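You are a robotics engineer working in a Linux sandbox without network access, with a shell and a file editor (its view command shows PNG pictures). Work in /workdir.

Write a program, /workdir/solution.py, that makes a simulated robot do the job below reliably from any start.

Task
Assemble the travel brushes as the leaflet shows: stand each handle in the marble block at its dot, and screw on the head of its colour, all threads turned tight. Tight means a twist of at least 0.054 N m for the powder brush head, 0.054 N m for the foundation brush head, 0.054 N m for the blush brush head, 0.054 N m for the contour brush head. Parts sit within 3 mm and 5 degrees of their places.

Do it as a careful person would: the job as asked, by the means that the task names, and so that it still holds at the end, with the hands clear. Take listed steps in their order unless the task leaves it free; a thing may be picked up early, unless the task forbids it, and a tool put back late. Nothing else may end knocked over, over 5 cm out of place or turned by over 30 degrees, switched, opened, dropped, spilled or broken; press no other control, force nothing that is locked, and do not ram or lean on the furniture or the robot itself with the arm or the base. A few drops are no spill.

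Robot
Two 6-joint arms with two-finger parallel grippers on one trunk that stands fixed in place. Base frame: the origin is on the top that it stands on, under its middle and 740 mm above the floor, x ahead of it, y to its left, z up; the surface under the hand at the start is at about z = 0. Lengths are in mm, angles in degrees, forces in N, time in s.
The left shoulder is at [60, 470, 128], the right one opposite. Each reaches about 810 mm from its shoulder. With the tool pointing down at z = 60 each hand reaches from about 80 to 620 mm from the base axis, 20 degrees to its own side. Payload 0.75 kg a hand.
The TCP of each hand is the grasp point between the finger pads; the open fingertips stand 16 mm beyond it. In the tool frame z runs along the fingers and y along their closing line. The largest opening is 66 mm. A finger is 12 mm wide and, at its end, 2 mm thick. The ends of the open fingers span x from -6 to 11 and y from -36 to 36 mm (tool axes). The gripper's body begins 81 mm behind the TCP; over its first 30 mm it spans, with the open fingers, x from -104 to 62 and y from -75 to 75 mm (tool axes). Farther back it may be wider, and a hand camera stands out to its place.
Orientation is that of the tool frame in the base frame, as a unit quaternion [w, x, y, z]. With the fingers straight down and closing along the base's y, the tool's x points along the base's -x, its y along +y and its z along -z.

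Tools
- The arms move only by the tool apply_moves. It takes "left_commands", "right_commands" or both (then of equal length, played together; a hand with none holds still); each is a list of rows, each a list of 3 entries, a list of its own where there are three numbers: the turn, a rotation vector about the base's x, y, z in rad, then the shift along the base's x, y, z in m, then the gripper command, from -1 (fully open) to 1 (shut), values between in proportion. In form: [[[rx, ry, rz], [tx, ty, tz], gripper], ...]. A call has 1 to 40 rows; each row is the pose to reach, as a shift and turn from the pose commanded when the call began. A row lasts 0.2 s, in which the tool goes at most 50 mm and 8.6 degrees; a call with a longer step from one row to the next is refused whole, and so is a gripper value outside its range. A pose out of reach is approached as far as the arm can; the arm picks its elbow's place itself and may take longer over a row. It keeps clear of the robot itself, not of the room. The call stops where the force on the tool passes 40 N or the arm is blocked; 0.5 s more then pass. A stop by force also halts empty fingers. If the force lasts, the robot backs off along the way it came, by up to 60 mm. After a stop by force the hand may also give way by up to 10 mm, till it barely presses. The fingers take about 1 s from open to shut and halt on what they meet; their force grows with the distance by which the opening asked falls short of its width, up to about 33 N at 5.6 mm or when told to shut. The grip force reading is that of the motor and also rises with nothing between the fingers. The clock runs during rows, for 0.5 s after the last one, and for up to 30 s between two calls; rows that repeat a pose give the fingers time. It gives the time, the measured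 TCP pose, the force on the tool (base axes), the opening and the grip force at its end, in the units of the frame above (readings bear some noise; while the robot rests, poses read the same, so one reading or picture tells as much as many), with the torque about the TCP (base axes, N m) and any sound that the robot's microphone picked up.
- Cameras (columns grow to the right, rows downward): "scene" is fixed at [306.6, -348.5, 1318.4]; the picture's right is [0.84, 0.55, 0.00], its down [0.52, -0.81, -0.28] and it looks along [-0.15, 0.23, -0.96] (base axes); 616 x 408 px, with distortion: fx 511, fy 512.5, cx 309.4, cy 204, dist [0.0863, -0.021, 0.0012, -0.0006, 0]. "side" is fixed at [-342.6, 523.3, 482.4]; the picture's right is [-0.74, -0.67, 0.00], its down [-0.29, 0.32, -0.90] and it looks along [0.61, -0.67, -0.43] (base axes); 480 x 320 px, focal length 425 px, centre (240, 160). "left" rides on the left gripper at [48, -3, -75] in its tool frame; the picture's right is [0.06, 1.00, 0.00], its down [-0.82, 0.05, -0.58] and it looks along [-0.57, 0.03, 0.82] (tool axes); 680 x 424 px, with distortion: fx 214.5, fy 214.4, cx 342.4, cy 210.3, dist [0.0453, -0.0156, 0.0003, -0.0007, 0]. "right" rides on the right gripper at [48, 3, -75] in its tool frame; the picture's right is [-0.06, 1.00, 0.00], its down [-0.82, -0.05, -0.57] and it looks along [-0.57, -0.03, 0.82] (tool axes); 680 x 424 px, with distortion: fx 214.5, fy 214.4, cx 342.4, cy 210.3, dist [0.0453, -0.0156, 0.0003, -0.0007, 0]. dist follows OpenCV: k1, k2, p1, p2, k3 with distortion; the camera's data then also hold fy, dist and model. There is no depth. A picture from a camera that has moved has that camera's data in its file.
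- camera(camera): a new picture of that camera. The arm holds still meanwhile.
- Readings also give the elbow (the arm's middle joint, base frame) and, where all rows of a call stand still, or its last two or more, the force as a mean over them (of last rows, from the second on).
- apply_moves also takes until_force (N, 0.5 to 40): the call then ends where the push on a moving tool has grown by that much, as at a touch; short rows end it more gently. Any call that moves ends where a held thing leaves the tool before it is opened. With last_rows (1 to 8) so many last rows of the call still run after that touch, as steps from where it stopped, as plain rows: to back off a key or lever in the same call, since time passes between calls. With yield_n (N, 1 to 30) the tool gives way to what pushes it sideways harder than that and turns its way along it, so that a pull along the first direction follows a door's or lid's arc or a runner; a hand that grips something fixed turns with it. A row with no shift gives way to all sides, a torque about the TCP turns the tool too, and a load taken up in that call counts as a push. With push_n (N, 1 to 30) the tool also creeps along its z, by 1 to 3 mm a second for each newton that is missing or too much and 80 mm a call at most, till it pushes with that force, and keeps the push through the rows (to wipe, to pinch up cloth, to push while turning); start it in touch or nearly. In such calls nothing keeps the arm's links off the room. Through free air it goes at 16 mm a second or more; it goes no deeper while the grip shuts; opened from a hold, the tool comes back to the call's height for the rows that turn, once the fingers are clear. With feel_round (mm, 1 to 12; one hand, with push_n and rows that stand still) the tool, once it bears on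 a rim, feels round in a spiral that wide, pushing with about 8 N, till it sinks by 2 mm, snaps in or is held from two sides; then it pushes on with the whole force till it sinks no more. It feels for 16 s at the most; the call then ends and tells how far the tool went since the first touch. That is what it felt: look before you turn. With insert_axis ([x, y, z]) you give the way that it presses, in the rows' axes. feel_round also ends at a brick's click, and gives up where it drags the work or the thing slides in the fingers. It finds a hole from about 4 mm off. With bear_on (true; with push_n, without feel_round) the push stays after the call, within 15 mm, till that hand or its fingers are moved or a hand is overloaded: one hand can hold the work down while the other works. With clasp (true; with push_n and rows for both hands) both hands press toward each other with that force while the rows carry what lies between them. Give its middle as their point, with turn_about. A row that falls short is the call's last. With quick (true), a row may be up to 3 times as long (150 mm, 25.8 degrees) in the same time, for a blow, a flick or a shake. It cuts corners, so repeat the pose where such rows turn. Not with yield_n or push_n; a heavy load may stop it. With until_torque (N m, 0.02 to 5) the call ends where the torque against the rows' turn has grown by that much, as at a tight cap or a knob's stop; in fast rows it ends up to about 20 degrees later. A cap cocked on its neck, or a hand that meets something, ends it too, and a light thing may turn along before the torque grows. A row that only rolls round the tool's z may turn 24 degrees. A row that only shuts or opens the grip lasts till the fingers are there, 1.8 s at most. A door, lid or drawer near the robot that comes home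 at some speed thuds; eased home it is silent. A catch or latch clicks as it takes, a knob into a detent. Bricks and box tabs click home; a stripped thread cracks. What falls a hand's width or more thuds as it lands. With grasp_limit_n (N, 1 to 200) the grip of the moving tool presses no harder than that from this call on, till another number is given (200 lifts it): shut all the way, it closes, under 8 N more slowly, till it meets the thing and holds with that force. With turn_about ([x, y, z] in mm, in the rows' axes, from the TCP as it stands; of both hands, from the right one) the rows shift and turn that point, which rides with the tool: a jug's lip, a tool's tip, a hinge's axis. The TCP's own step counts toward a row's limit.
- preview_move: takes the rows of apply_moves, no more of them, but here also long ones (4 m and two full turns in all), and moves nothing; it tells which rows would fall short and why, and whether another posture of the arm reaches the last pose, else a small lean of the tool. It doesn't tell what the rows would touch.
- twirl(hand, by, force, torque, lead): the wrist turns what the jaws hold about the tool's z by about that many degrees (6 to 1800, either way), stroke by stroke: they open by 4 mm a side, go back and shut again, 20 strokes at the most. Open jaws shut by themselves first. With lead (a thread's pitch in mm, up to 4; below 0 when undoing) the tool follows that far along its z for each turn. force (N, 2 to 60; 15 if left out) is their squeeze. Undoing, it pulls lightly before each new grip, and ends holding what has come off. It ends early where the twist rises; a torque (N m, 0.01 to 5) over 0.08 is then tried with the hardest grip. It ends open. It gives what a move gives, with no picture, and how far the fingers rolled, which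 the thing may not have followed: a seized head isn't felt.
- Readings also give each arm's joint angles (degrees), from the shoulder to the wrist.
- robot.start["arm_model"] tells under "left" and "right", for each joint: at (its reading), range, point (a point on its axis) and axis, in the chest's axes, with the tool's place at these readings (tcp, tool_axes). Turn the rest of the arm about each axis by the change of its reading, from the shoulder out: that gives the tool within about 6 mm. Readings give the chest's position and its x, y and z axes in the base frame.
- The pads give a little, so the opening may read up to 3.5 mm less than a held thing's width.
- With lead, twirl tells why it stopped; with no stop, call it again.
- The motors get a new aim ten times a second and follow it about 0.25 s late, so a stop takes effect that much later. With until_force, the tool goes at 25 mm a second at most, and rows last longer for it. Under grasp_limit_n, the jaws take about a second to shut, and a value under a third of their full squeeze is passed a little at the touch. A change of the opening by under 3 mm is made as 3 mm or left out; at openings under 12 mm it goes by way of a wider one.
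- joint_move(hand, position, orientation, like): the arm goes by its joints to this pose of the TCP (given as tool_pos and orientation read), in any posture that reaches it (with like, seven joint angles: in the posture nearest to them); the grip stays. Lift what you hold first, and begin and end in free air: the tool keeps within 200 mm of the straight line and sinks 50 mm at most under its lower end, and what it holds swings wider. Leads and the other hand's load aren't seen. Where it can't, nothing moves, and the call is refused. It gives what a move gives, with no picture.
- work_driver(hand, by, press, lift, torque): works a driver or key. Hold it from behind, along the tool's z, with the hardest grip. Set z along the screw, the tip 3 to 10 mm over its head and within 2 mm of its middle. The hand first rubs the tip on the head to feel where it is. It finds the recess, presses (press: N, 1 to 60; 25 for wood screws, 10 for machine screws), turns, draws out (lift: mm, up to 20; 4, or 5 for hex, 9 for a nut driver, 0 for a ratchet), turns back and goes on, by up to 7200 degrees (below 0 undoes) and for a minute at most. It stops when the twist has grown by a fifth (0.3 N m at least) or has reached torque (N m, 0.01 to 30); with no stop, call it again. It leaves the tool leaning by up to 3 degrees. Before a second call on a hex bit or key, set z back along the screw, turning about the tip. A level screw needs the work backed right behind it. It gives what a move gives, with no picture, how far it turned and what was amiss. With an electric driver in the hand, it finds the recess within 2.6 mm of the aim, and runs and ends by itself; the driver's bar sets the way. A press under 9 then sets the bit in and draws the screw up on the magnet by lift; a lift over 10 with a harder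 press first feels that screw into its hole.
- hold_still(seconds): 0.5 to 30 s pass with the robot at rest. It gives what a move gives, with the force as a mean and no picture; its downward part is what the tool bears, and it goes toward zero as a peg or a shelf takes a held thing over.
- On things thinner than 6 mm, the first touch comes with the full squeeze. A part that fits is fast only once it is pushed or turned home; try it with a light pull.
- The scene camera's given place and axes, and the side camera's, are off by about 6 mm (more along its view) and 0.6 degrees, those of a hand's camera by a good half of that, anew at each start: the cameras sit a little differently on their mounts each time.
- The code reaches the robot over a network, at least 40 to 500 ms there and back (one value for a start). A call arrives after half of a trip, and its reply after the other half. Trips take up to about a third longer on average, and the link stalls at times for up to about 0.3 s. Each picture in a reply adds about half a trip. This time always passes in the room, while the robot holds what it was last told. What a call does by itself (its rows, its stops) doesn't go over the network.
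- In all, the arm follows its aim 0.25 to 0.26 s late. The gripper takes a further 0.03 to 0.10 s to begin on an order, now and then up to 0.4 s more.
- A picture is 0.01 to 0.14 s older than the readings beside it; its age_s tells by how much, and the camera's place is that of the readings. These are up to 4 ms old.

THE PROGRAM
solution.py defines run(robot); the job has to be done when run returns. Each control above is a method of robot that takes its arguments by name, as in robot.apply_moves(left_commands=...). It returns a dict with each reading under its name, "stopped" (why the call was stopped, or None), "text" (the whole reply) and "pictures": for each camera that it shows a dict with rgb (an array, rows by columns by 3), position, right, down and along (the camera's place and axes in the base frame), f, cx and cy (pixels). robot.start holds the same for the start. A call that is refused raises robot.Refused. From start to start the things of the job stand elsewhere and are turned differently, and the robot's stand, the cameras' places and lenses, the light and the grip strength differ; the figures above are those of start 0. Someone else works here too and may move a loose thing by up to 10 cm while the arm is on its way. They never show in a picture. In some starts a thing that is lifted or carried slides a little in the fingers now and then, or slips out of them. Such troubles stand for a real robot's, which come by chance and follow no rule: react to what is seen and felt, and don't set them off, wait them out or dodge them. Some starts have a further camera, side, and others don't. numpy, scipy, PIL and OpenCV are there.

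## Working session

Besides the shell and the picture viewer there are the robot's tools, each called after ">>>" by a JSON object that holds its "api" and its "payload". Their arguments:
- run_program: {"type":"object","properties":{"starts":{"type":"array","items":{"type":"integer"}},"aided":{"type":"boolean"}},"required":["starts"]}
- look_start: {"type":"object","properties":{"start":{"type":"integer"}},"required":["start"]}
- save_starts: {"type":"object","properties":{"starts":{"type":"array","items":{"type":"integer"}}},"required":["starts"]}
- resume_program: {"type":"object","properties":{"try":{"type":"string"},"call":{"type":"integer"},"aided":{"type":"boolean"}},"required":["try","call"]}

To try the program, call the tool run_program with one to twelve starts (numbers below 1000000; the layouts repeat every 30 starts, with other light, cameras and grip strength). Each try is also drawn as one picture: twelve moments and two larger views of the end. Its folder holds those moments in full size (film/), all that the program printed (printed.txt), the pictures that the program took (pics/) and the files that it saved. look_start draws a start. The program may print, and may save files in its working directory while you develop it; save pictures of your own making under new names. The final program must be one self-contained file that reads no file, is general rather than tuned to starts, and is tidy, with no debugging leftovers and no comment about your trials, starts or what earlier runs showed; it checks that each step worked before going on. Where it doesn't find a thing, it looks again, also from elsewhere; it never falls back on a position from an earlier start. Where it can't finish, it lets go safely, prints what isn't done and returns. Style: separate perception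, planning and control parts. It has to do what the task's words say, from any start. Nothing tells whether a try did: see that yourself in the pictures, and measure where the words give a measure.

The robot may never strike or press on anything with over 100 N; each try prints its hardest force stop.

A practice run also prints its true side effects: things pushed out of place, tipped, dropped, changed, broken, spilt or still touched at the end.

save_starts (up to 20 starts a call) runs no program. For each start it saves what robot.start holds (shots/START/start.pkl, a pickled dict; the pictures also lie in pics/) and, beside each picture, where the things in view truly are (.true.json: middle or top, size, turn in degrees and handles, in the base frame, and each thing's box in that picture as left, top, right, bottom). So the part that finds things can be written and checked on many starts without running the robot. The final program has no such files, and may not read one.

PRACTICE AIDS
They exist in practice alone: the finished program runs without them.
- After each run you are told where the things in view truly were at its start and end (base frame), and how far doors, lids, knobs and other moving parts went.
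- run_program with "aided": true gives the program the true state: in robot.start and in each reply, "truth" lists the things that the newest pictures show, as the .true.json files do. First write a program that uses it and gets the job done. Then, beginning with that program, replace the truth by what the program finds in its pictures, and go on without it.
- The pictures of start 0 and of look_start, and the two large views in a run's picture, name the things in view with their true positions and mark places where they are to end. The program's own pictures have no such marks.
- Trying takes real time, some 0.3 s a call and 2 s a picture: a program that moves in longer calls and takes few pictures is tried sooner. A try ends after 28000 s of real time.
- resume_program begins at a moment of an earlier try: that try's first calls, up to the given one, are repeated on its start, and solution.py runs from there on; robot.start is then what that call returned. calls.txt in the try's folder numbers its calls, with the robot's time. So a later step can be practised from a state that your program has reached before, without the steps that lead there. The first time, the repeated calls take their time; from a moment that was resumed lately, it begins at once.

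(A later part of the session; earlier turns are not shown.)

```bash
cd /workdir && cat src/m_arm.py src/k_grips.py
```

```text
# ======================================================================================
# Control: one arm
# ======================================================================================


def read_pose(reply, hand):
    w, x, y, z = reply[hand + "_orientation"]
    return pose(Rotation.from_quat([x, y, z, w]).as_matrix(), reply[hand + "_tool_pos"])


def blend(a, b, share):
    step = pose_error(b, a) * share
    return pose(rot(step[3:]) @ a[:3, :3], a[:3, 3] + step[:3])


class Arm:
    """Moves one arm to true poses, allowing for the sag and friction of its joints."""

    def __init__(self, robot, hand):
        self.robot, self.hand = robot, hand
        self.kinematics = Kinematics(robot.start["arm_model"][hand], np.array(robot.start["chest position"]))
        self.model = ArmModel(self.kinematics)
        self.grip = -1.0
        self.held, self.hold = None, None
        self.read(robot.start)
        self.aim = self.joints.copy()
        self.slack = np.zeros(6)
        self.given_mounts = []
        self.white = np.ones(3)

    # ---- readings

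    def read(self, reply):
        q = rad(np.array(reply[self.hand + "_joint angles"])[MOVING_JOINTS])
        T, J = self.kinematics.jacobian(q)
        self.read_pose = read_pose(reply, self.hand)
        weights = np.r_[np.full(3, 1 / 0.1), np.full(3, 1 / rad(0.06))]
        system = np.vstack([J * weights[:, None], np.eye(6) / rad(0.05)])
        error = np.r_[pose_error(self.read_pose, T) * weights, np.zeros(6)]
        self.joints = q + np.linalg.lstsq(system, error, rcond=None)[0]
        self.opening = reply[self.hand + "_opening"]
        if self.held is not None:
            self.held.pose = self.tool @ self.hold
        self.reply = reply  #DEV
        clock(reply)  #DEV

    @property
    def tool(self):
        return self.model.tool(self.joints)

    def picture(self):
        view = View(self.robot.camera(camera=self.hand)["pictures"][self.hand])
        self.given_mounts.append(inverse(self.read_pose) @ view.camera)
        first = self.given_mounts[0]
        given = first @ twist(np.median([untwist(inverse(first) @ m) for m in self.given_mounts], axis=0))
        T, J = self.kinematics.jacobian(self.joints)
        error = pose_error(view.camera @ inverse(given), T)
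        system = np.vstack([J * TURN_WEIGHT[:, None], np.eye(6) * 20])
        view.joints = self.joints + np.linalg.lstsq(system, np.r_[error * TURN_WEIGHT, np.zeros(6)], rcond=None)[0]
        return view

    def look(self):
        """A new picture, with the true pose of its camera and the fingers masked."""
        view = self.picture()
        view.tool = self.model.tool(view.joints)
        view.camera = view.tool @ self.model.mount()
        view.hidden = view.outline_mask(finger_hulls(view.tool, self.opening))
        view.white = self.white
        keep(self, view)  #DEV
        return view

    # ---- rows

    def friction(self, q):
        """The middle and half width of the band in which each joint ignores its aim."""
        load = self.kinematics.leverage(q)
        middle = rad([0, -0.186 * load[1], -0.094 - 0.066 * load[2], -0.1 * load[3], -0.1 * load[4], 0])
        half = rad([0.12, 0.4 + 0.097 * abs(load[1]), 0.33, 0.1, 0.2, 0.15])
        return middle, half

    def play(self, aims, **options):
        """Send these joint aims as rows, split where a step is longer than a row can be."""
        poses, last, last_pose = [], self.aim, self.kinematics.forward(self.aim)
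        for aim in aims:
            goal = self.kinematics.forward(aim)
            step = pose_error(goal, last_pose)
            count = int(max(np.linalg.norm(step[:3]) / 45, np.linalg.norm(step[3:]) / rad(8))) + 1
            if np.all(aim[:5] == last[:5]):
                count = int(abs(aim[5] - last[5]) / rad(23)) + 1
            poses += [last + (aim - last) * k / count for k in range(1, count + 1)]
            last, last_pose = aim, goal
        for first in range(0, len(poses), 40):
            start = self.kinematics.forward(self.aim)
            steps = [pose_error(self.kinematics.forward(aim), start) for aim in poses[first:first + 40]]
            rows = [[step[3:].tolist(), (step[:3] / 1000).tolist(), self.grip] for step in steps]
            reply = self.robot.apply_moves(**{self.hand + "_commands": rows}, **options)
            before = self.aim - self.joints
            turned = self.joints
            self.aim = poses[first:first + 40][-1]
            self.read(reply)
            half = self.friction(self.joints)[1]
            self.slack = np.clip(self.slack + self.aim - self.joints - before, -half, half)
            moved = self.joints - turned
            self.slack += (np.sign(moved) * half - self.slack) * ramp(np.abs(moved), rad(0.06), rad(0.16))
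            if reply["stopped"]:
                note("STOPPED", self.hand, reply["stopped"][:110], reply[self.hand + "_contact_force"], np.degrees(self.joints))  #DEV
                self.aim = self.joints.copy()
                raise Stopped(f"the {self.hand} arm {reply['stopped']}")

    def aims_for(self, path, push=0.85):
        """Aims that lead each joint by its friction, so that it follows the path of joint readings."""
        aims, last, lead = [], self.joints, np.zeros(6)
        for q in path:
            middle, half = self.friction(q)
            if np.any(q != last):
                lead = np.tanh((q - last) / rad(0.04))
            aims.append(q + middle + push * half * lead)
            last = q
        return aims

    def take_aim(self):
        """Give the motors the present posture as their aim, so that the aim is known exactly."""
        aim = self.joints + self.friction(self.joints)[0]
        goal = self.kinematics.forward(aim)
        x, y, z, w = Rotation.from_matrix(goal[:3, :3]).as_quat().tolist()
        like = np.insert(np.degrees(aim), 2, 0.0).tolist()
        self.read(self.robot.joint_move(hand=self.hand, position=goal[:3, 3].tolist(), orientation=[w, x, y, z],
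                                        like=like))
        self.aim, self.slack = aim, np.zeros(6)

    # ---- moves

    def line(self, start, seed, goal, step):
        """Joint readings along a straight line."""
        change = pose_error(goal, start)
        count = int(max(np.linalg.norm(change[:3]) / step, np.linalg.norm(change[3:]) / rad(7))) + 1
        path = []
        for k in range(1, count + 1):
            seed = self.model.solve(blend(start, goal, k / count), seed)
            if seed is None:
                raise Trouble(f"the {self.hand} arm does not reach")
            path.append(seed)
        return path

    def follow(self, path, rest=1, **options):
        before = self.joints  #DEV
        self.play(self.aims_for(path + path[-1:] * rest), **options)
        record(self, "follow", before, path)  #DEV
        if len(path) > 1:
            self.slack = np.tanh((path[-1] - path[-2]) / rad(0.04)) * self.friction(self.joints)[1]

    def move(self, goal, step=30.0, rest=1, **options):
        self.follow(self.line(self.tool, self.joints, goal, step), rest, **options)

    def pass_through(self, goals, step):
        path, start = [self.joints], self.tool
        for goal in goals:
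            path, start = path + self.line(start, path[-1], goal, step), goal
        self.follow(path[1:])

    def miss(self, goal, point=(0, 0, 0)):
        """The shift of this point of the tool, and the turn, that are left to the goal, in the tool's axes."""
        tool = self.tool
        return (np.array([apply(goal, point) - apply(tool, point), pose_error(goal, tool)[3:]]) @ tool[:3, :3]).ravel()

    def nudge(self, goal, point, wrist_only):
        """A short step, made as a change of the present aims. The wrist's joints stick the least."""
        T, J = self.kinematics.jacobian(self.joints + self.model.correction(self.joints), point)
        J, miss = np.kron(np.eye(2), T[:3, :3].T) @ J, self.miss(goal, point)
        if wrist_only:
            change = np.r_[0, 0, 0, np.linalg.lstsq(J[[0, 1, 5], 3:], miss[[0, 1, 5]], rcond=None)[0]]
        else:
            change = np.linalg.lstsq(J, miss, rcond=None)[0]
        half = self.friction(self.joints)[1]
        take_up = (np.sign(change) * half - self.slack) * ramp(np.abs(change), rad(0.02), rad(0.08))
        before = self.joints  #DEV
        self.play([self.aim + change + 0.85 * take_up])
        record(self, "wrist" if wrist_only else "settle", before, [before + change])  #DEV
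        note("nudge", self.hand, "w" * int(wrist_only), miss[:3], self.miss(goal, point) * [1, 1, 1, 57.3, 57.3, 57.3], level=2)  #DEV

    def settle(self, goal, point=(0, 0, 0), across=0.5, along=2.5, tries=5):
        """Work off what friction leaves of the way to the goal, for one point of the tool."""
        for _ in range(tries):
            miss = self.miss(goal, point)
            sideways = np.hypot(*miss[:2])
            if sideways < across and abs(miss[2]) < along:
                break
            self.nudge(goal, point, sideways < 4.0 and abs(miss[2]) < along)

    def roll_to(self, angle, step=rad(22), **options):
        """Turn the last joint alone."""
        count = int(abs(angle - self.aim[5]) / step) + 1
        self.play([np.r_[self.aim[:5], a] for a in np.linspace(self.aim[5], angle, count + 1)[1:]], **options)

    def set_opening(self, opening, rows=3, **options):
        self.grip = float(np.clip(1 - 2 * opening / FULL_OPENING, -1, 1))
        middle, _ = self.friction(self.joints)
        self.play([self.joints + middle] * rows, **options)
# ======================================================================================
# Planning: grips
# ======================================================================================

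SIDE_GRIP_POINT = np.array([3.0, 0.0, 10.5])
TOP_GRIP_POINT = np.array([0.0, 0.0, 0.0])
MIRROR = np.diag([1.0, -1.0, 1.0, 1.0])


def side_grip(part, lean):
    """The tool's pose for taking a lying part near its foot, with the camera toward its top."""
    R = downward(heading(-part.pose[:3, 2]), lean)
    return pose(R, apply(part.pose, Z * part.side_grip) - R @ SIDE_GRIP_POINT)


def top_grip(part, yaw):
    """The tool's pose for taking an upright part from above, as near to this yaw as its faces allow."""
    if part.square:
        yaw += wrap(heading(part.pose[:3, 0]) - yaw, np.pi / 2)
    R = turn_onto(Z, part.pose[:3, 2]) @ downward(yaw, part.top_lean)
    return pose(R, apply(part.pose, Z * part.top_grip) - R @ TOP_GRIP_POINT)


def backed(tool, back, aside=0.0):
    """A tool pose drawn back along its fingers, and shifted toward its camera's side."""
    return tool @ pose(None, (aside, 0.0, -back))


def offering(hand, hold):
    """The pose in which a hand offers a part upright to the other, and joint readings near it."""
    side = SIDE[hand]
    level = np.c_[Z, -side * X, -side * Y]
    R = turn_onto(level @ hold[:3, 2], Z) @ level
    return pose(R, np.array([240.0, -side * 90.0, 200.0]) - R @ hold[:3, 3]), rad([63, 18, 107, 138, 43, 33])
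```

```bash
cd /workdir && cat src/a_geometry.py src/a_zdev.py src/c_parts.py src/d_views.py
```

```text
"""Assemble the travel brushes: stand each handle in its socket, then screw its head on.

Lengths are in mm. Angles are in radians unless a name says degrees. Poses are 4 x 4 matrices.
"""
from functools import cached_property

import cv2
import numpy as np
from scipy.optimize import least_squares, lsq_linear
from scipy.spatial.distance import cdist
from scipy.spatial.transform import Rotation


class Trouble(Exception):
    """A step did not work out."""


class Stopped(Trouble):
    """The robot ended a move early."""


# ======================================================================================
# Geometry
# ======================================================================================

X, Y, Z = np.eye(3)
DOWN = np.diag([-1.0, 1.0, -1.0])
rad = np.radians


def unit(v):
    v = np.asarray(v, float)
    return v / np.maximum(np.linalg.norm(v, axis=-1, keepdims=True), 1e-9)


def wrap(angle, period=2 * np.pi):
    return (angle + period / 2) % period - period / 2


def rot(vector):
    return cv2.Rodrigues(np.array(vector, float))[0]


def rotvec(matrix):
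    return Rotation.from_matrix(matrix[:3, :3]).as_rotvec()


def nearest_rotation(matrix):
    u, _, vt = np.linalg.svd(matrix)
    return u @ vt


def pose(rotation=None, position=(0, 0, 0)):
    T = np.eye(4)
    if rotation is not None:
        T[:3, :3] = rotation
    T[:3, 3] = position
    return T


def flat_pose(x, y, z, yaw):
    return pose(rot(Z * yaw), (x, y, z))


def inverse(T):
    return pose(T[:3, :3].T, -T[:3, :3].T @ T[:3, 3])


def apply(T, points):
    return np.asarray(points, float) @ T[:3, :3].T + T[:3, 3]


def shifted(T, shift):
    return pose(T[:3, :3], T[:3, 3] + shift)


def twist(six):
    """The pose with this shift (first three) and rotation vector (last three)."""
    return pose(rot(six[3:]), six[:3])


def untwist(T):
    return np.r_[T[:3, 3], rotvec(T)]


def heading(vector):
    return np.arctan2(vector[1], vector[0])


def turn_onto(a, b):
    """The least rotation that takes direction a to direction b."""
    axis = np.cross(a, b)
    return rot(unit(axis) * np.arctan2(np.linalg.norm(axis), np.dot(a, b)))


def downward(yaw, pitch=0.0):
    """A tool that points down, then leans its fingers toward the side that has no camera."""
    return rot(Z * yaw) @ rot(-Y * pitch) @ DOWN


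def ring(radius, count, z=0.0):
    a = np.arange(count) * 2 * np.pi / count
    return np.c_[radius * np.cos(a), radius * np.sin(a), np.full(count, z)]
import pickle, atexit  #DEV
_DEV = {"t": 0.0, "n": 0, "views": []}  #DEV
np.set_printoptions(precision=2, suppress=True, linewidth=220)  #DEV
def clock(reply):  #DEV
    _DEV["t"] = max(_DEV["t"], reply["time"])  #DEV
def note(*args, level=1):  #DEV
    with open("log.txt", "a") as f: print(f"{_DEV['t']:.0f}" + " " * level, *[round(float(a), 2) if isinstance(a, (float, np.floating)) else a for a in args], file=f)  #DEV
def keep(arm, view):  #DEV
    _DEV["n"] += 1; view.number = _DEV["n"]  #DEV
    rgb = np.round(255 * view.light ** (1 / 2.2)).astype(np.uint8)  #DEV
    pickle.dump(dict(png=cv2.imencode(".png", rgb)[1], hand=arm.hand, parts=[(type(p).__name__, p.colour, p.pose, p.doubt, p.in_place) for p in arm.planner.table.parts], block=arm.planner.table.block, held=str(arm.held), other=(arm.planner.other.tool, arm.planner.other.opening), camera=view.camera, tool=view.tool, opening=arm.opening, joints=view.joints, t=_DEV["t"], focal=view.focal, centre=view.centre, lens=view.lens, white=view.white), open(f"v{view.number:03d}.pkl", "wb"))  #DEV
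    note("view", view.number, arm.hand, view.tool[:3, 3], arm.opening, level=2)  #DEV
class Counting:  #DEV
    def __init__(self, robot, calls=0): self.robot, self.calls, self.start, self.Refused = robot, calls, robot.start, robot.Refused  #DEV
    def __getattr__(self, name):  #DEV
        self.calls += 1; return getattr(self.robot, name)  #DEV
def checkpoint(job, name):  #DEV
    class P(pickle.Pickler):  #DEV
        def persistent_id(self, o): return "robot" if o is job.robot else o.__name__ if isinstance(o, type) and globals().get(o.__name__) is o else None  #DEV
    for arm in job.arms: arm.reply = {k: v for k, v in arm.reply.items() if k != "pictures"}  #DEV
    with open(f"ck_{name}.pkl", "wb") as f: P(f).dump((job, dict(_DEV), job.robot.calls))  #DEV
    note("CHECKPOINT", name, "call", job.robot.calls)  #DEV
def restore(robot, data):  #DEV
    import io, base64, zlib  #DEV
    counting = Counting(robot)  #DEV
    class U(pickle.Unpickler):  #DEV
        def persistent_load(self, name): return counting if name == "robot" else globals()[name]  #DEV
    job, dev, counting.calls = U(io.BytesIO(zlib.decompress(base64.b64decode(data)))).load(); _DEV.update(dev)  #DEV
    return job  #DEV
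def truths(reply):  #DEV
    tr = reply.get("truth", []); return {t["name"]: t for t in (tr if isinstance(tr, list) else tr["things"])}  #DEV
def true_name(part): return part.colour + " brush handle" if isinstance(part, Handle) else dict(pink="powder", teal="foundation", black="blush", purple="contour")[part.colour] + " brush head"  #DEV
def tell(reply, *parts):  #DEV
    for part in parts:  #DEV
        t = truths(reply).get(true_name(part)); t and note("TRUE", part, t["centre"], t["yaw"], t["tilt"], t.get("foot_top_z"))  #DEV
def record(arm, kind, before, path):  #DEV
    with open("moves.pkl", "ab") as f: pickle.dump(dict(hand=arm.hand, kind=kind, t=_DEV["t"], before=before, path=path[-3:], count=len(path), aim=arm.aim, reached=arm.joints, load=arm.kinematics.leverage(arm.joints)), f)  #DEV
# ======================================================================================
# The things of the job, and the hand
# ======================================================================================

COLOURS = ("pink", "teal", "black", "purple")           # in the order of the block's dots
LEAFLET_ORDER = ("teal", "pink", "purple", "black")
ABSORBS = {"pink": Y, "teal": X, "black": np.ones(3) / 3, "purple": Y}
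GREY = np.ones(3) / 3

# The block's frame lies in the middle of its top face, x along the sockets.
BLOCK_HALF = (118.0, 30.0)
BLOCK_TOP = 36.0
SOCKET_HALF = 8.75
SOCKETS = {colour: X * (k - 1.5) * 62.0 for k, colour in enumerate(COLOURS)}
SOCKET_DEPTH = 27.7
DOT_OFFSET = -19.0 * Y
DOT_RADIUS = 6.5

# The leaflet's frame lies in the middle of its lower edge, x toward its back.
LEAFLET_HALF = 210.0
LEAFLET_RISE = np.array([153.0, 0.0, 265.0])

# A part's frame lies in the middle of its foot, z along its axis.
HANDLE_HALF = 8.0
HANDLE_BODY = 70.0
COLLAR_RADIUS = 7.75
COLLAR_TOP = 78.0
HANDLE_LENGTH = 85.0
HEAD_RADIUS = 10.35
BAND_TOP = 12.7
FERRULE_RADIUS = 10.8
FERRULE_TOP = 27.4
HEAD_LENGTH = {"pink": 57.0, "teal": 52.0, "black": 50.0, "purple": 45.0}

# A finger's outline in the tool frame, with y counted from its pad.
FINGER_OUTLINE = np.array([[14.9, 17.1, -18.0], [8.6, 0.1, 16.7], [-1.5, -0.2, 15.8], [-19.3, 4.8, -32.0]])
FINGER_HULLS = (
    np.array([[8.6, 0, 16.7], [-1.5, 0, 15.8], [20, 31, -46], [17, 5, -42], [-30, 7, -60], [-30, 31, -60]]),
    np.array([[17, 5, -41], [23, 9, -43], [23, 70, -43], [28, 9, -56], [-30, 7, -60], [-30, 70, -60],
              [-20, 7, -85], [-20, 70, -85]]))
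FULL_OPENING = 66.0
FINGERTIP = 16.0


def box_corners(low, high):
    return np.array([[x, y, z] for x in (low[0], high[0]) for y in (low[1], high[1]) for z in (low[2], high[2])],
                    float)


def finger_points(points, opening, side):
    return (points + Y * opening / 2) * [1, side, 1]


def rounded_square(half, radius, z):
    corners = ring(radius, 16, z) @ rot(Z * np.pi / 16)
    return corners + np.sign(corners) * [half - radius, half - radius, 0]


def cylinder(radius, bottom, top):
    return np.vstack([ring(radius, 32, bottom), ring(radius, 32, top)])


BODY = np.vstack([rounded_square(5.3, 1.0, 0.0), rounded_square(7.85, 2.8, 3.4),
                  rounded_square(7.85, 2.8, 67.9), rounded_square(6.7, 1.5, HANDLE_BODY)])
COLLAR = cylinder(COLLAR_RADIUS, HANDLE_BODY, COLLAR_TOP)
STUD = np.vstack([cylinder(3.65, COLLAR_TOP, HANDLE_LENGTH - 1.4), ring(2.3, 32, HANDLE_LENGTH)])
BAND = np.vstack([ring(9.85, 32, 0.0), ring(HEAD_RADIUS, 32, BAND_TOP)])
FERRULE = np.vstack([ring(HEAD_RADIUS, 32, BAND_TOP), ring(FERRULE_RADIUS, 32, FERRULE_TOP)])
BRISTLES = {colour: np.vstack([ring(9.5, 16, FERRULE_TOP), ring(13.0, 16, length - 12), ring(8.0, 16, length)])
            for colour, length in HEAD_LENGTH.items()}


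class Part:
    """A handle or a head, and what is known of it."""

    def __init__(self, colour):
        self.colour = colour
        self.pose = None
        self.doubt = None
        self.in_place = False

    def __str__(self):
        return f"the {self.colour} {type(self).__name__.lower()}"

    @property
    def standing(self):
        return self.pose[2, 2] > 0.7

    @property
    def middle(self):
        return apply(self.pose, Z * self.length / 2)


class Handle(Part):
    radius = HANDLE_HALF
    length = HANDLE_LENGTH
    paint, metal = (0.0, HANDLE_BODY), (HANDLE_BODY, COLLAR_TOP)
    lying_heights, standing_heights = (19.0, 10.0), (2.0, BLOCK_TOP - SOCKET_DEPTH)
    top_grip, side_grip, top_lean = 61.0, 24.0, rad(20)
    square = True

    @property
    def bodies(self):
        return [BODY, COLLAR, STUD]


class Head(Part):
    radius = HEAD_RADIUS
    paint, metal = (0.0, BAND_TOP), (BAND_TOP, FERRULE_TOP)
    lying_heights, standing_heights = (13.0,), (3.0,)
    top_grip, side_grip, top_lean = 21.0, 7.0, 0.0
    square = False

    @property
    def length(self):
        return HEAD_LENGTH[self.colour]

    @property
    def bodies(self):
        return [BAND, FERRULE, BRISTLES[self.colour]]
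# ======================================================================================
# Perception: pictures, and fitting a shape's edges to them
# ======================================================================================

LINEAR_LIGHT = ((np.arange(256) / 255.0) ** 2.2).astype(np.float32)


def given_camera_pose(picture):
    axes = np.array([picture["right"], picture["down"], picture["along"]], float).T
    return pose(nearest_rotation(axes), picture["position"])


def sample(image, pixels):
    flat = np.asarray(pixels, np.float32).reshape(-1, 2)
    grid = np.pad(flat, ((0, 512 - len(flat) % 512), (0, 0))).reshape(-1, 512, 2)
    values = cv2.remap(image, grid, None, cv2.INTER_LINEAR, borderMode=cv2.BORDER_REPLICATE)
    return values.reshape((-1,) + image.shape[2:])[:len(flat)].reshape(pixels.shape[:-1] + image.shape[2:])


def ramp(value, zero, one):
    return np.clip((value - zero) / (one - zero), 0, 1)


class View:
    """One picture with its lens, its camera's pose, and a mask of what is hidden in it."""

    def __init__(self, picture):
        self.light = LINEAR_LIGHT[np.asarray(picture["rgb"], np.uint8)]
        self.focal = np.array([picture["f"], picture.get("fy", picture["f"])], float)
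        self.centre = np.array([picture["cx"], picture["cy"]], float)
        self.lens = np.array(picture.get("dist", np.zeros(5)), float)
        self.camera = given_camera_pose(picture)
        self.hidden = np.zeros(self.light.shape[:2], np.uint8)
        self.white = np.ones(3)
        self.joints = None
        self.tool = None

    @cached_property
    def likeness(self):
        """Maps from 0 to 1 of how much each pixel looks like each paint, like copper, and like bristles."""
        level = np.log(cv2.GaussianBlur(self.light, (0, 0), 0.6) / np.float32(self.white) + 0.004) / 2.2
        red, blue = level[..., 0] - level[..., 1], level[..., 2] - level[..., 1]
        bright = level.max(-1)
        shade = bright - cv2.blur(cv2.dilate(cv2.medianBlur(bright, 5), np.ones((61, 61))), (41, 41))
        return {"pink": ramp(red, 0.15, 0.3) * ramp(blue, -0.08, 0.04) * ramp(blue - red, -0.05, -0.2),
                "purple": ramp(red, 0.05, 0.2) * ramp(blue, 0.15, 0.3) * ramp(blue - red, -0.1, 0.02),
                "teal": ramp(red, -0.08, -0.22) * ramp(blue - red, 0.0, 0.12),
                "black": ramp(shade, -0.6, -0.95) * ramp(np.hypot(red, blue), 0.35, 0.2),
                "copper": ramp(red, 0.1, 0.22) * ramp(blue, -0.03, -0.12) * ramp(shade, -1.3, -0.9),
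                "dark": ramp(shade, -0.35, -0.7)}

    def project(self, points):
        local = apply(inverse(self.camera), points)
        depth = np.maximum(local[..., 2], 1.0)
        x, y = local[..., 0] / depth, local[..., 1] / depth
        r2 = np.minimum(x * x + y * y, 4.0)
        k1, k2, p1, p2, k3 = self.lens
        gain = 1 + r2 * (k1 + r2 * (k2 + r2 * k3))
        u = x * gain + 2 * p1 * x * y + p2 * (r2 + 2 * x * x)
        v = y * gain + 2 * p2 * x * y + p1 * (r2 + 2 * y * y)
        return np.clip(np.stack([u, v], -1) * self.focal + self.centre, -5000, 5000)

    def on_level(self, pixels, z):
        """Where the rays through these pixels meet the level z."""
        matrix = np.array([[self.focal[0], 0, self.centre[0]], [0, self.focal[1], self.centre[1]], [0, 0, 1]])
        flat = cv2.undistortPoints(np.asarray(pixels, float).reshape(-1, 1, 2), matrix, self.lens)[:, 0]
        rays = np.c_[flat, np.ones(len(flat))] @ self.camera[:3, :3].T
        return self.camera[:3, 3] + rays * ((z - self.camera[2, 3]) / np.minimum(rays[:, 2], -1e-3))[:, None]

    def outline_mask(self, hulls, margin=3):
        """The pixels that these convex bodies cover."""
        mask = np.zeros_like(self.hidden)
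        for points in hulls:
            points = points[apply(inverse(self.camera), points)[:, 2] > 3]
            if len(points) >= 3:
                cv2.fillConvexPoly(mask, cv2.convexHull(np.round(self.project(points)).astype(np.int32)), 1)
        return cv2.dilate(mask, np.ones((2 * margin + 1, 2 * margin + 1), np.uint8))

    def shows(self, pixels, hidden=None):
        hidden = self.hidden if hidden is None else hidden | self.hidden
        height, width = hidden.shape
        u, v = np.moveaxis(np.round(pixels).astype(int), -1, 0)
        inside = (u > 2) & (u < width - 3) & (v > 2) & (v < height - 3)
        return inside & (hidden[np.clip(v, 0, height - 1), np.clip(u, 0, width - 1)] == 0)

    def plan_view(self, xs, ys, z):
        """The picture laid out on a level grid, and where it is valid."""
        points = np.stack([*np.meshgrid(xs, ys), np.full((len(ys), len(xs)), float(z))], -1)
        pixels = self.project(points)
        valid = self.shows(pixels) & (apply(inverse(self.camera), points)[..., 2] > 10)
        return sample(cv2.GaussianBlur(self.light, (0, 0), 0.6), pixels), valid


class Edges:
    """Points on a shape's edges. Along `outward` the light in `channel` rises; with no channel, it changes."""

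    def __init__(self):
        self.points, self.along, self.outward, self.channel = (np.zeros((0, 3)) for _ in range(4))

    def add(self, points, along, outward, channel):
        points = np.atleast_2d(points)
        for name, value in (("points", points), ("along", along), ("outward", outward), ("channel", channel)):
            setattr(self, name, np.vstack([getattr(self, name), np.broadcast_to(value, points.shape)]))

    def line(self, a, b, count, outward, channel, inset=0.12):
        t = np.linspace(inset, 1 - inset, count)[:, None]
        self.add(a * (1 - t) + b * t, unit(b - a), outward, channel)


def locate_edges(view, T, edges, reach, hidden=None):
    """Search across each expected edge. Gives the pixels, the normals, and which are in sight and found."""
    pixels = view.project(apply(T, edges.points))
    along = unit(view.project(apply(T, edges.points + 0.2 * edges.along)) - pixels)
    normals = np.c_[-along[:, 1], along[:, 0]]
    outward = view.project(apply(T, edges.points + 0.2 * edges.outward)) - pixels
    normals *= np.where((outward * normals).sum(1) < 0, -1, 1)[:, None]
    steps = np.arange(-reach - 2.5, reach + 2.6, 0.5)
    across = pixels[:, None] + normals[:, None] * steps[None, :, None]
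    profile = sum(sample(view.light, across + along[:, None] * k) for k in (-1, 0, 1)) / 3
    profile = cv2.GaussianBlur(profile, (0, 1), 1.2, sigmaY=1e-3)
    gradient = np.gradient(profile, axis=1) * 2
    signed = edges.channel.any(1)[:, None]
    slope = np.where(signed, np.einsum("nsc,nc->ns", gradient, edges.channel), np.abs(gradient).mean(-1))
    contrast = slope / (np.einsum("nsc,nc->ns", profile, np.where(signed, np.abs(edges.channel), GREY)) + 0.02)
    peak = np.zeros(slope.shape, bool)
    peak[:, 4:-4] = (slope[:, 4:-4] >= slope[:, 3:-5]) & (slope[:, 4:-4] >= slope[:, 5:-3])
    merit = np.where(peak, np.minimum(contrast, 0.5) * np.exp(-0.5 * (steps / reach) ** 2), -1)
    rows, best = np.arange(len(pixels)), np.clip(merit.argmax(1), 1, len(steps) - 2)
    a, b, c = (slope[rows, best + k] for k in (-1, 0, 1))
    offset = steps[best] + 0.5 * np.clip(0.5 * (a - c) / np.minimum(a - 2 * b + c, -1e-9), -1, 1)
    found_at = pixels + normals * offset[:, None]
    in_sight = view.shows(pixels, hidden) & (apply(inverse(view.camera) @ T, edges.points)[:, 2] > 10)
    found = in_sight & peak[rows, best] & (contrast[rows, best] > 0.035) & view.shows(found_at, hidden)
    return found_at, normals, in_sight, found


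class Fit:
    """A shape's fitted pose. The covariance is that of a twist in the shape's own frame."""

    def __init__(self, T, covariance, in_sight, matched):
        self.pose, self.covariance = T, covariance
        self.in_sight, self.matched = in_sight, matched
        self.share = matched / max(in_sight, 1)


def spread(shift, degrees):
    """A covariance from standard deviations in mm and degrees."""
    return np.diag(np.r_[np.broadcast_to(shift, 3), rad(np.broadcast_to(degrees, 3))] ** 2)


def fit_edges(view, edges_for, T, covariance, reaches, hidden=None, prior=None):
    """Move a shape from pose T until its edges lie on those of the picture.

    `edges_for` gives the shape's edges for an eye in the shape's frame. The covariance tells how far
    the shape may be from the prior pose, which is T unless given.
    """
    prior = T if prior is None else prior
    information = np.linalg.inv(covariance)
    nudges = [twist(step) for step in np.diag([0.1, 0.1, 0.1, 0.001, 0.001, 0.001])]
    for reach in reaches:
        edges = edges_for(apply(inverse(T), view.camera[:3, 3]))
        target, normals, in_sight, found = locate_edges(view, T, edges, reach, hidden)

        def misses(candidate):
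            return ((view.project(apply(candidate, edges.points)) - target) * normals).sum(1)

        for scale in (reach / 2, reach / 4, max(reach / 6, 0.3)):
            miss = misses(T)
            J = np.array([misses(T @ nudge) - miss for nudge in nudges]).T / [0.1, 0.1, 0.1, 0.001, 0.001, 0.001]
            weights = found / (1 + (miss / scale) ** 2) / max(scale, 0.6) ** 2
            normal_matrix = J.T @ (J * weights[:, None]) + information
            pull = J.T @ (weights * miss) + information @ untwist(inverse(prior) @ T)
            T = T @ twist(-np.linalg.solve(normal_matrix, pull))
    matched = found & (np.abs(misses(T)) < 0.7)
    return Fit(T, np.linalg.inv(normal_matrix), int(in_sight.sum()), int(matched.sum()))


def finger_hulls(tool, opening):
    return [apply(tool, finger_points(hull, opening, side)) for hull in FINGER_HULLS for side in (-1, 1)]


def fit_fingers(view, tool, opening):
    """The tool's pose as its camera sees it, from the outline of the fingers."""
    edges = Edges()
    for side in (-1, 1):
        a, b, c, d = finger_points(FINGER_OUTLINE, opening, side)
        edges.line(a, b, 16, X, GREY, 0.07)
        edges.line(b, c, 6, -side * Y, GREY, 0.25)
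        edges.line(c, d, 16, -side * Y, GREY, 0.07)
    doubt = spread(3.0, 0.4)
    fits = [fit_edges(view, lambda eye: edges, tool, doubt, reaches)
            for reaches in ((24, 12, 6, 3, 2), (10, 5, 3, 2))]
    return max(fits, key=lambda fit: fit.matched)
```

```bash
cd /workdir && cat src/e_block.py src/f_parts.py src/g_table.py
```

```text
# ======================================================================================
# Perception: the marble block
# ======================================================================================


def block_edges(filled=()):
    edges = Edges()
    for colour, socket in SOCKETS.items():
        for n in (X, Y, -X, -Y) if colour not in filled else ():
            side = np.cross(Z, n)
            edges.line(socket + (n - side) * SOCKET_HALF, socket + (n + side) * SOCKET_HALF, 5, n, GREY, 0.15)
        rim = ring(1.0, 14)
        edges.add(socket + DOT_OFFSET + rim * DOT_RADIUS, np.cross(Z, rim), rim, ABSORBS[colour])
    length, width = BLOCK_HALF
    for s in (1, -1):
        edges.line(np.array([-length, s * width, 0]), np.array([length, s * width, 0]), 24, -s * Y, Z, 0.03)
        edges.line(np.array([s * length, -width, 0]), np.array([s * length, width, 0]), 8, -s * X, Z, 0.08)
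    return edges


def fit_block(view, guess, covariance, reaches, filled=(), hidden=None):
    edges = block_edges(filled)
    fit = fit_edges(view, lambda eye: edges, guess, covariance, reaches, hidden)
    return fit if fit.matched >= 45 and fit.share > 0.55 else None


def darkening(plan, width):
    """For each colour channel, how much darker spots up to this many cells wide are than their ground."""
    level = np.log(plan + 0.01) / 2.2
    kernel = cv2.getStructuringElement(cv2.MORPH_ELLIPSE, (width, width))
    return cv2.morphologyEx(cv2.GaussianBlur(level, (0, 0), 0.7), cv2.MORPH_CLOSE, kernel) - level


def colour_evidence(dark):
    """Maps from 0 to 1 of how much a darkening looks like each colour."""
    r, g, b = np.moveaxis(dark, -1, 0)
    raw = {"pink": np.minimum(g - r, 2 * (g - b)) / 0.3, "teal": (r - np.maximum(g, b)) / 0.3,
           "black": dark.min(-1) / 0.8, "purple": np.minimum(g - b, 2 * (g - r)) / 0.3}
    return {colour: np.tanh(np.maximum(value, 0)) for colour, value in raw.items()}


def search_block(view, filled=(), cell=2.0):
    """Find the block anywhere on the table by its pattern of dots and sockets."""
    xs, ys = np.arange(20, 480, cell), np.arange(-340, 380, cell)
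    plan, valid = view.plan_view(xs, ys, BLOCK_TOP)
    dark = cv2.GaussianBlur(darkening(plan, 13), (0, 0), 1.5)
    dots = colour_evidence(dark)
    holes = np.tanh(cv2.GaussianBlur(dark.min(-1), (0, 0), 1.5) / 0.5)
    places = np.array([SOCKETS[c] + DOT_OFFSET for c in COLOURS] + [SOCKETS[c] for c in COLOURS])
    pad = 64
    maps = [np.pad(m * valid, pad) for m in [dots[c] for c in COLOURS] + [holes] * 4]
    blurred = [cv2.GaussianBlur(cv2.dilate(m, np.ones((3, 3))), (0, 0), 1) for m in maps]
    candidates = []
    for yaw in rad(np.arange(0, 360, 3)):
        for scale in (0.92, 0.96, 1.0, 1.04, 1.08):
            cells = np.round(places @ rot(Z * yaw).T * scale / cell).astype(int)[:, :2] + pad
            score = sum(m[j:j + len(ys), i:i + len(xs)] for m, (i, j) in zip(blurred, cells))
            row, column = np.unravel_index(score.argmax(), score.shape)
            candidates.append((score[row, column], yaw, cells + (column, row), (xs[column], ys[row])))
    candidates.sort(key=lambda candidate: -candidate[0])
    tried = []
    for _, yaw, cells, middle in candidates:
        if len(tried) == 4:
            break
        if any(abs(wrap(yaw - other)) < rad(10) for other in tried):
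            continue
        tried.append(yaw)
        guess = flat_pose(*middle, BLOCK_TOP, yaw)
        spots = [(place, peak_near(m, i, j)) for place, m, (i, j) in zip(places, maps, cells)]
        spots = [(place, np.r_[(xs[0], ys[0]) + (spot - pad) * cell, BLOCK_TOP]) for place, spot in spots
                 if spot is not None]
        if len(spots) < 3:
            continue
        model, seen = (np.array(column) for column in zip(*spots))
        result = least_squares(
            lambda x: np.r_[(view.project(apply(guess @ twist(x), model)) - view.project(seen)).ravel(),
                            x * [0.05, 0.05, 0.1, 25, 25, 1]], np.zeros(6), loss="soft_l1")
        fit = fit_block(view, guess @ twist(result.x), spread(20.0, 8.0), (8, 5, 3, 2, 2), filled)
        if fit and fit.matched >= 70:
            return fit
    return None


def peak_near(evidence, column, row, radius=3):
    window = evidence[row - radius:row + radius + 1, column - radius:column + radius + 1]
    if window.size == 0 or window.max() < 0.3:
        return None
    weights = np.maximum(window - 0.7 * window.max(), 0)
    steps = np.arange(-radius, radius + 1)
    return np.array([column + weights.sum(0) @ steps / weights.sum(), row + weights.sum(1) @ steps / weights.sum()])


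def marble_colour(view, block):
    """The tint of the block's top, which is taken for white."""
    spots = np.array([[x + dx, y, 0] for x in (-62, 0, 62) for dx in range(-15, 16, 3) for y in range(-26, 27, 3)])
    pixels = view.project(apply(block, spots))
    light = sample(view.light, pixels)[view.shows(pixels)] + 1e-3
    light = light[light.max(1) < 0.9]
    return np.median(light / light[:, 1:2], axis=0) if len(light) else np.ones(3)
# ======================================================================================
# Perception: handles and heads
# ======================================================================================

ANY_CHANGE = np.zeros(3)
PAINT_EDGE = {"pink": np.array([-0.55, 1, 0]), "teal": np.array([1, -0.55, 0]), "black": GREY,
              "purple": np.array([0, 1, -0.55])}


class Outline:
    """The outline of a convex body from an eye, as evenly spaced points."""

    def __init__(self, body, eye, spacing):
        self.eye = eye
        self.frame = turn_onto(unit(body.mean(0) - eye), Z)
        self.distance = np.linalg.norm(body.mean(0) - eye)
        corners = body[cv2.convexHull(self.flatten(body), returnPoints=False).ravel()]
        self.polygon = self.flatten(corners)
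        sides = np.roll(corners, -1, 0) - corners
        lengths = np.linalg.norm(np.roll(self.polygon, -1, 0) - self.polygon, axis=1)
        starts = np.cumsum(lengths) - lengths
        marks = np.arange(spacing / 2, lengths.sum(), spacing)
        side = np.searchsorted(starts, marks) - 1
        self.points = corners[side] + sides[side] * ((marks - starts[side]) / lengths[side])[:, None]
        self.along = unit(sides[side])
        self.outward = unit(np.cross(self.along, self.points - eye))

    def flatten(self, points):
        local = (points - self.eye) @ self.frame.T
        return (self.distance * local[:, :2] / np.maximum(local[:, 2:], 1.0)).astype(np.float32)

    def depth_inside(self, points):
        """How many mm within the outline these points appear."""
        flat, sides = self.flatten(points), unit(np.roll(self.polygon, -1, 0) - self.polygon)
        offsets = flat[:, None] - self.polygon
        return (sides[:, 0] * offsets[..., 1] - sides[:, 1] * offsets[..., 0]).min(1)

    def add_to(self, edges, chosen, channel, sign=1):
        edges.add(self.points[chosen], self.along[chosen], sign * self.outward[chosen], channel)


def stack_edges(edges, lower, upper, joint, lower_channel, upper_channel, rest=()):
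    """The outline of one body on another, and the border between them at the height `joint`."""
    def clear(outline, others):
        return np.all([other.depth_inside(outline.points) < -0.3 for other in others] or [True], axis=0)

    lower.add_to(edges, clear(lower, [upper, *rest]), lower_channel)
    upper.add_to(edges, clear(upper, [lower, *rest]), upper_channel)
    front, back, sign = (upper, lower, -1) if upper.eye[2] > joint else (lower, upper, 1)
    border = (back.depth_inside(front.points) > 0.3) & (np.abs(front.points[:, 2] - joint) < 0.5)
    front.add_to(edges, border & clear(front, rest), ANY_CHANGE, sign)


def add_near_rim(edges, eye, radius, height):
    """The near rim of a round top face, if the eye looks down on it."""
    if unit(eye - Z * height)[2] > 0.4:
        rim = ring(1.0, int(4 * radius))
        rim = rim[rim @ unit(eye * [1, 1, 0]) > 0.45]
        edges.add(rim * radius + Z * height, np.cross(Z, rim), rim, ANY_CHANGE)


def handle_edges(colour, eye):
    body, collar, stud = Outline(BODY, eye, 2.0), Outline(COLLAR, eye, 1.5), Outline(STUD, eye, 1.5)
    edges = Edges()
    stack_edges(edges, body, collar, HANDLE_BODY, PAINT_EDGE[colour], ANY_CHANGE, [stud])
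    stud.add_to(edges, stud.points[:, 2] > COLLAR_TOP + 0.5, ANY_CHANGE)
    add_near_rim(edges, eye, COLLAR_RADIUS, COLLAR_TOP)
    mirroring = np.abs(unit(edges.points - eye)[:, 2]) > 0.8
    edges.channel[mirroring] = ANY_CHANGE
    return edges


def head_edges(colour, eye):
    band, ferrule = Outline(BAND, eye, 1.5), Outline(FERRULE, eye, 1.5)
    edges = Edges()
    stack_edges(edges, band, ferrule, BAND_TOP, PAINT_EDGE[colour], ANY_CHANGE, [Outline(BRISTLES[colour], eye, 9.0)])
    add_near_rim(edges, eye, FERRULE_RADIUS, FERRULE_TOP)
    return edges


def part_edges(part):
    return lambda eye: (handle_edges if isinstance(part, Handle) else head_edges)(part.colour, eye)


def resemblance(view, part, feet, axes, hidden=None):
    """For each of many poses, from 0 to 1, how much the colours there are those of the part."""
    toward = view.camera[:3, 3] - (feet + axes * part.paint[1] / 2)
    toward = unit(toward - axes * (toward * axes).sum(1)[:, None])
    across = np.cross(axes, toward)
    r = part.radius

    def mean(kind, spots, unseen):
        s, u, w = np.array(spots, float).T[:, None, :, None]
        pixels = view.project(feet[:, None] + s * axes[:, None] + u * toward[:, None] + w * across[:, None])
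        return np.where(view.shows(pixels, hidden), sample(view.likeness[kind], pixels), unseen).mean(1)

    def surface(span, count, inset):
        return [(s, r * 0.95, w) for s in np.linspace(span[0] + inset, span[1] - inset, count)
                for w in (-r / 2.5, 0, r / 2.5)]

    count = 8 if isinstance(part, Handle) else 2
    flanks = [(s, r / 2, w) for s in np.linspace(3, part.paint[1] - 3, count) for w in (-r - 7, r + 7)]
    beyond = [(-9, r, w) for w in (-4, 0, 4)]
    paint = mean(part.colour, surface(part.paint, count, 3.5), 0.3)
    metal = np.minimum(1.5 * mean("copper", surface(part.metal, 2, 3.0), 0.2), 1)
    alone = (1 - mean(part.colour, flanks, 0.2)) * (1 - mean(part.colour, beyond, 0.2))
    if isinstance(part, Handle):
        return paint * alone * (0.3 + 0.7 * metal) * (1 - mean(part.colour, surface((72, 84), 2, 2.0), 0.2))
    bristles = mean("dark", [(s, 4, w) for s in (34, 39) for w in (-3, 3)], 0.4)
    return paint * alone * (0.15 + 0.85 * metal) * (0.3 + 0.7 * bristles)


def part_pose(foot, axis):
    """Upright, or lying with x upward."""
    return pose(np.eye(3) if axis[2] > 0.7 else np.c_[Z, np.cross(axis, Z), axis], foot)


def resting_doubt(part, T, shift):
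    """How far a part that rests on something may be from this pose."""
    if T[2, 2] > 0.7:
        return spread([shift, shift, 3.0], [0.5, 0.5, 25.0 if part.square else 0.01])
    return spread([4.0, shift, shift], [6.0, 1.5 if part.square else 5.0, 0.5 if part.square else 0.01])


class Sighting:
    """A part's pose fitted to a picture, and how well the picture agrees with it."""

    def __init__(self, view, part, guess, covariance, reaches, hidden=None, prior=None):
        fit = fit_edges(view, part_edges(part), guess, covariance, reaches, hidden, prior)
        self.pose, self.covariance = fit.pose, fit.covariance
        self.colours = resemblance(view, part, fit.pose[None, :3, 3], fit.pose[None, :3, 2], hidden)[0]
        self.edges = fit.matched / max(fit.in_sight, 25)
        self.merit = self.colours * self.edges


def search_part(view, part, standing, allowed=lambda places: True, hidden=None):
    """Find a part anywhere in the picture, standing or lying."""
    likely = (view.likeness[part.colour] > 0.5) & (view.hidden == 0)
    inner = cv2.distanceTransform(likely.astype(np.uint8), cv2.DIST_L2, 3)
    ridge = (inner > 0) & (inner < 30) & (inner >= 0.85 * cv2.dilate(inner, np.ones((5, 5))))
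    pixels = np.argwhere(ridge)[:, ::-1]
    if len(pixels) == 0:
        return None
    middle = part.paint[1] / 2
    feet, axes = [], []
    for height in part.standing_heights if standing else part.lying_heights:
        spots = view.on_level(pixels, height + (middle if standing else part.radius * 0.8))
        rays = spots - view.camera[:3, 3]
        spots = spots[(np.linalg.norm(rays, axis=1) < 420) & (unit(rays)[:, 2] < -0.45) & allowed(spots)]
        spots = spots[np.unique(np.round(spots / (1.5 if standing else 3.0)), axis=0, return_index=True)[1]]
        spots = spots[::len(spots) // 1200 + 1]
        toward = unit((view.camera[:3, 3] - spots) * [1, 1, 0])
        for axis in [Z] if standing else ring(1.0, 72):
            offset = toward * part.radius if standing else Z * part.radius * 0.8
            feet.append(spots - offset - axis * middle)
            axes.append(np.tile(axis, (len(spots), 1)))
    feet, axes = np.vstack(feet), np.vstack(axes)
    if len(feet) == 0:
        return None
    scores = resemblance(view, part, feet, axes, hidden)
    sightings = []
    for _ in range(4):
        best = scores.argmax()
        if scores[best] < 0.25:
            break
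        guess = part_pose(feet[best], axes[best])
        for turn in rad([0, 30, -30]) if standing and part.square else [0.0]:
            sightings.append(Sighting(view, part, guess @ pose(rot(Z * turn)), resting_doubt(part, guess, 4.0),
                                      (5, 3, 2, 2), hidden))
        scores[np.linalg.norm(feet - feet[best], axis=1) < 12] = 0
    return max(sightings, key=lambda sighting: sighting.merit, default=None)
# ======================================================================================
# Perception: the leaflet, and free room on the table
# ======================================================================================


def find_leaflet(views):
    """The leaflet's pose, from the step between the wood and its white lower border."""
    foot = np.linspace(-0.95, 0.95, 14)[:, None] * LEAFLET_HALF * Y
    sides = np.array([s * LEAFLET_HALF * Y + share * LEAFLET_RISE for s in (-1, 1) for share in (0.1, 0.25, 0.4)])
    inward = np.vstack([np.tile(unit(LEAFLET_RISE), (len(foot), 1)), -np.sign(sides) * Y])
    border = np.vstack([foot, sides])
    paleness = [np.log(view.light[..., 2] + 0.02) - 0.6 * np.log(view.light[..., 0] + 0.02) for view in views]

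    def score(feet, yaw, width):
        total, count = 0.0, 4.0
        for view, pale in zip(views, paleness):
            inside, outside = (view.project(feet + (border + s * width * inward) @ rot(Z * yaw).T) for s in (1, -1))
            seen = view.shows(inside) & view.shows(outside)
            total = total + (np.clip(sample(pale, inside) - sample(pale, outside), -0.5, 0.5) * seen).sum(1)
            count = count + seen.sum(1)
        return total / count

    best = np.array([430.0, -30.0, 0.0])
    for spans, count, width in (((150, 260, rad(30)), 21, 16.0), ((20, 40, rad(4)), 11, 8.0)):
        xs, ys, yaws = (middle + np.linspace(-span, span, count) for middle, span in zip(best, spans))
        feet = np.stack([*np.meshgrid(xs, ys), np.zeros((count, count))], -1).reshape(-1, 1, 3)
        scores = np.array([score(feet, yaw, width) for yaw in yaws])
        turn, place = np.unravel_index(scores.argmax(), scores.shape)
        best = np.r_[feet[place, 0, :2], yaws[turn]]
    note("leaflet", best, scores.max())  #DEV
    return flat_pose(*best[:2], 0.0, best[2]) if scores.max() > 0.12 else None
```

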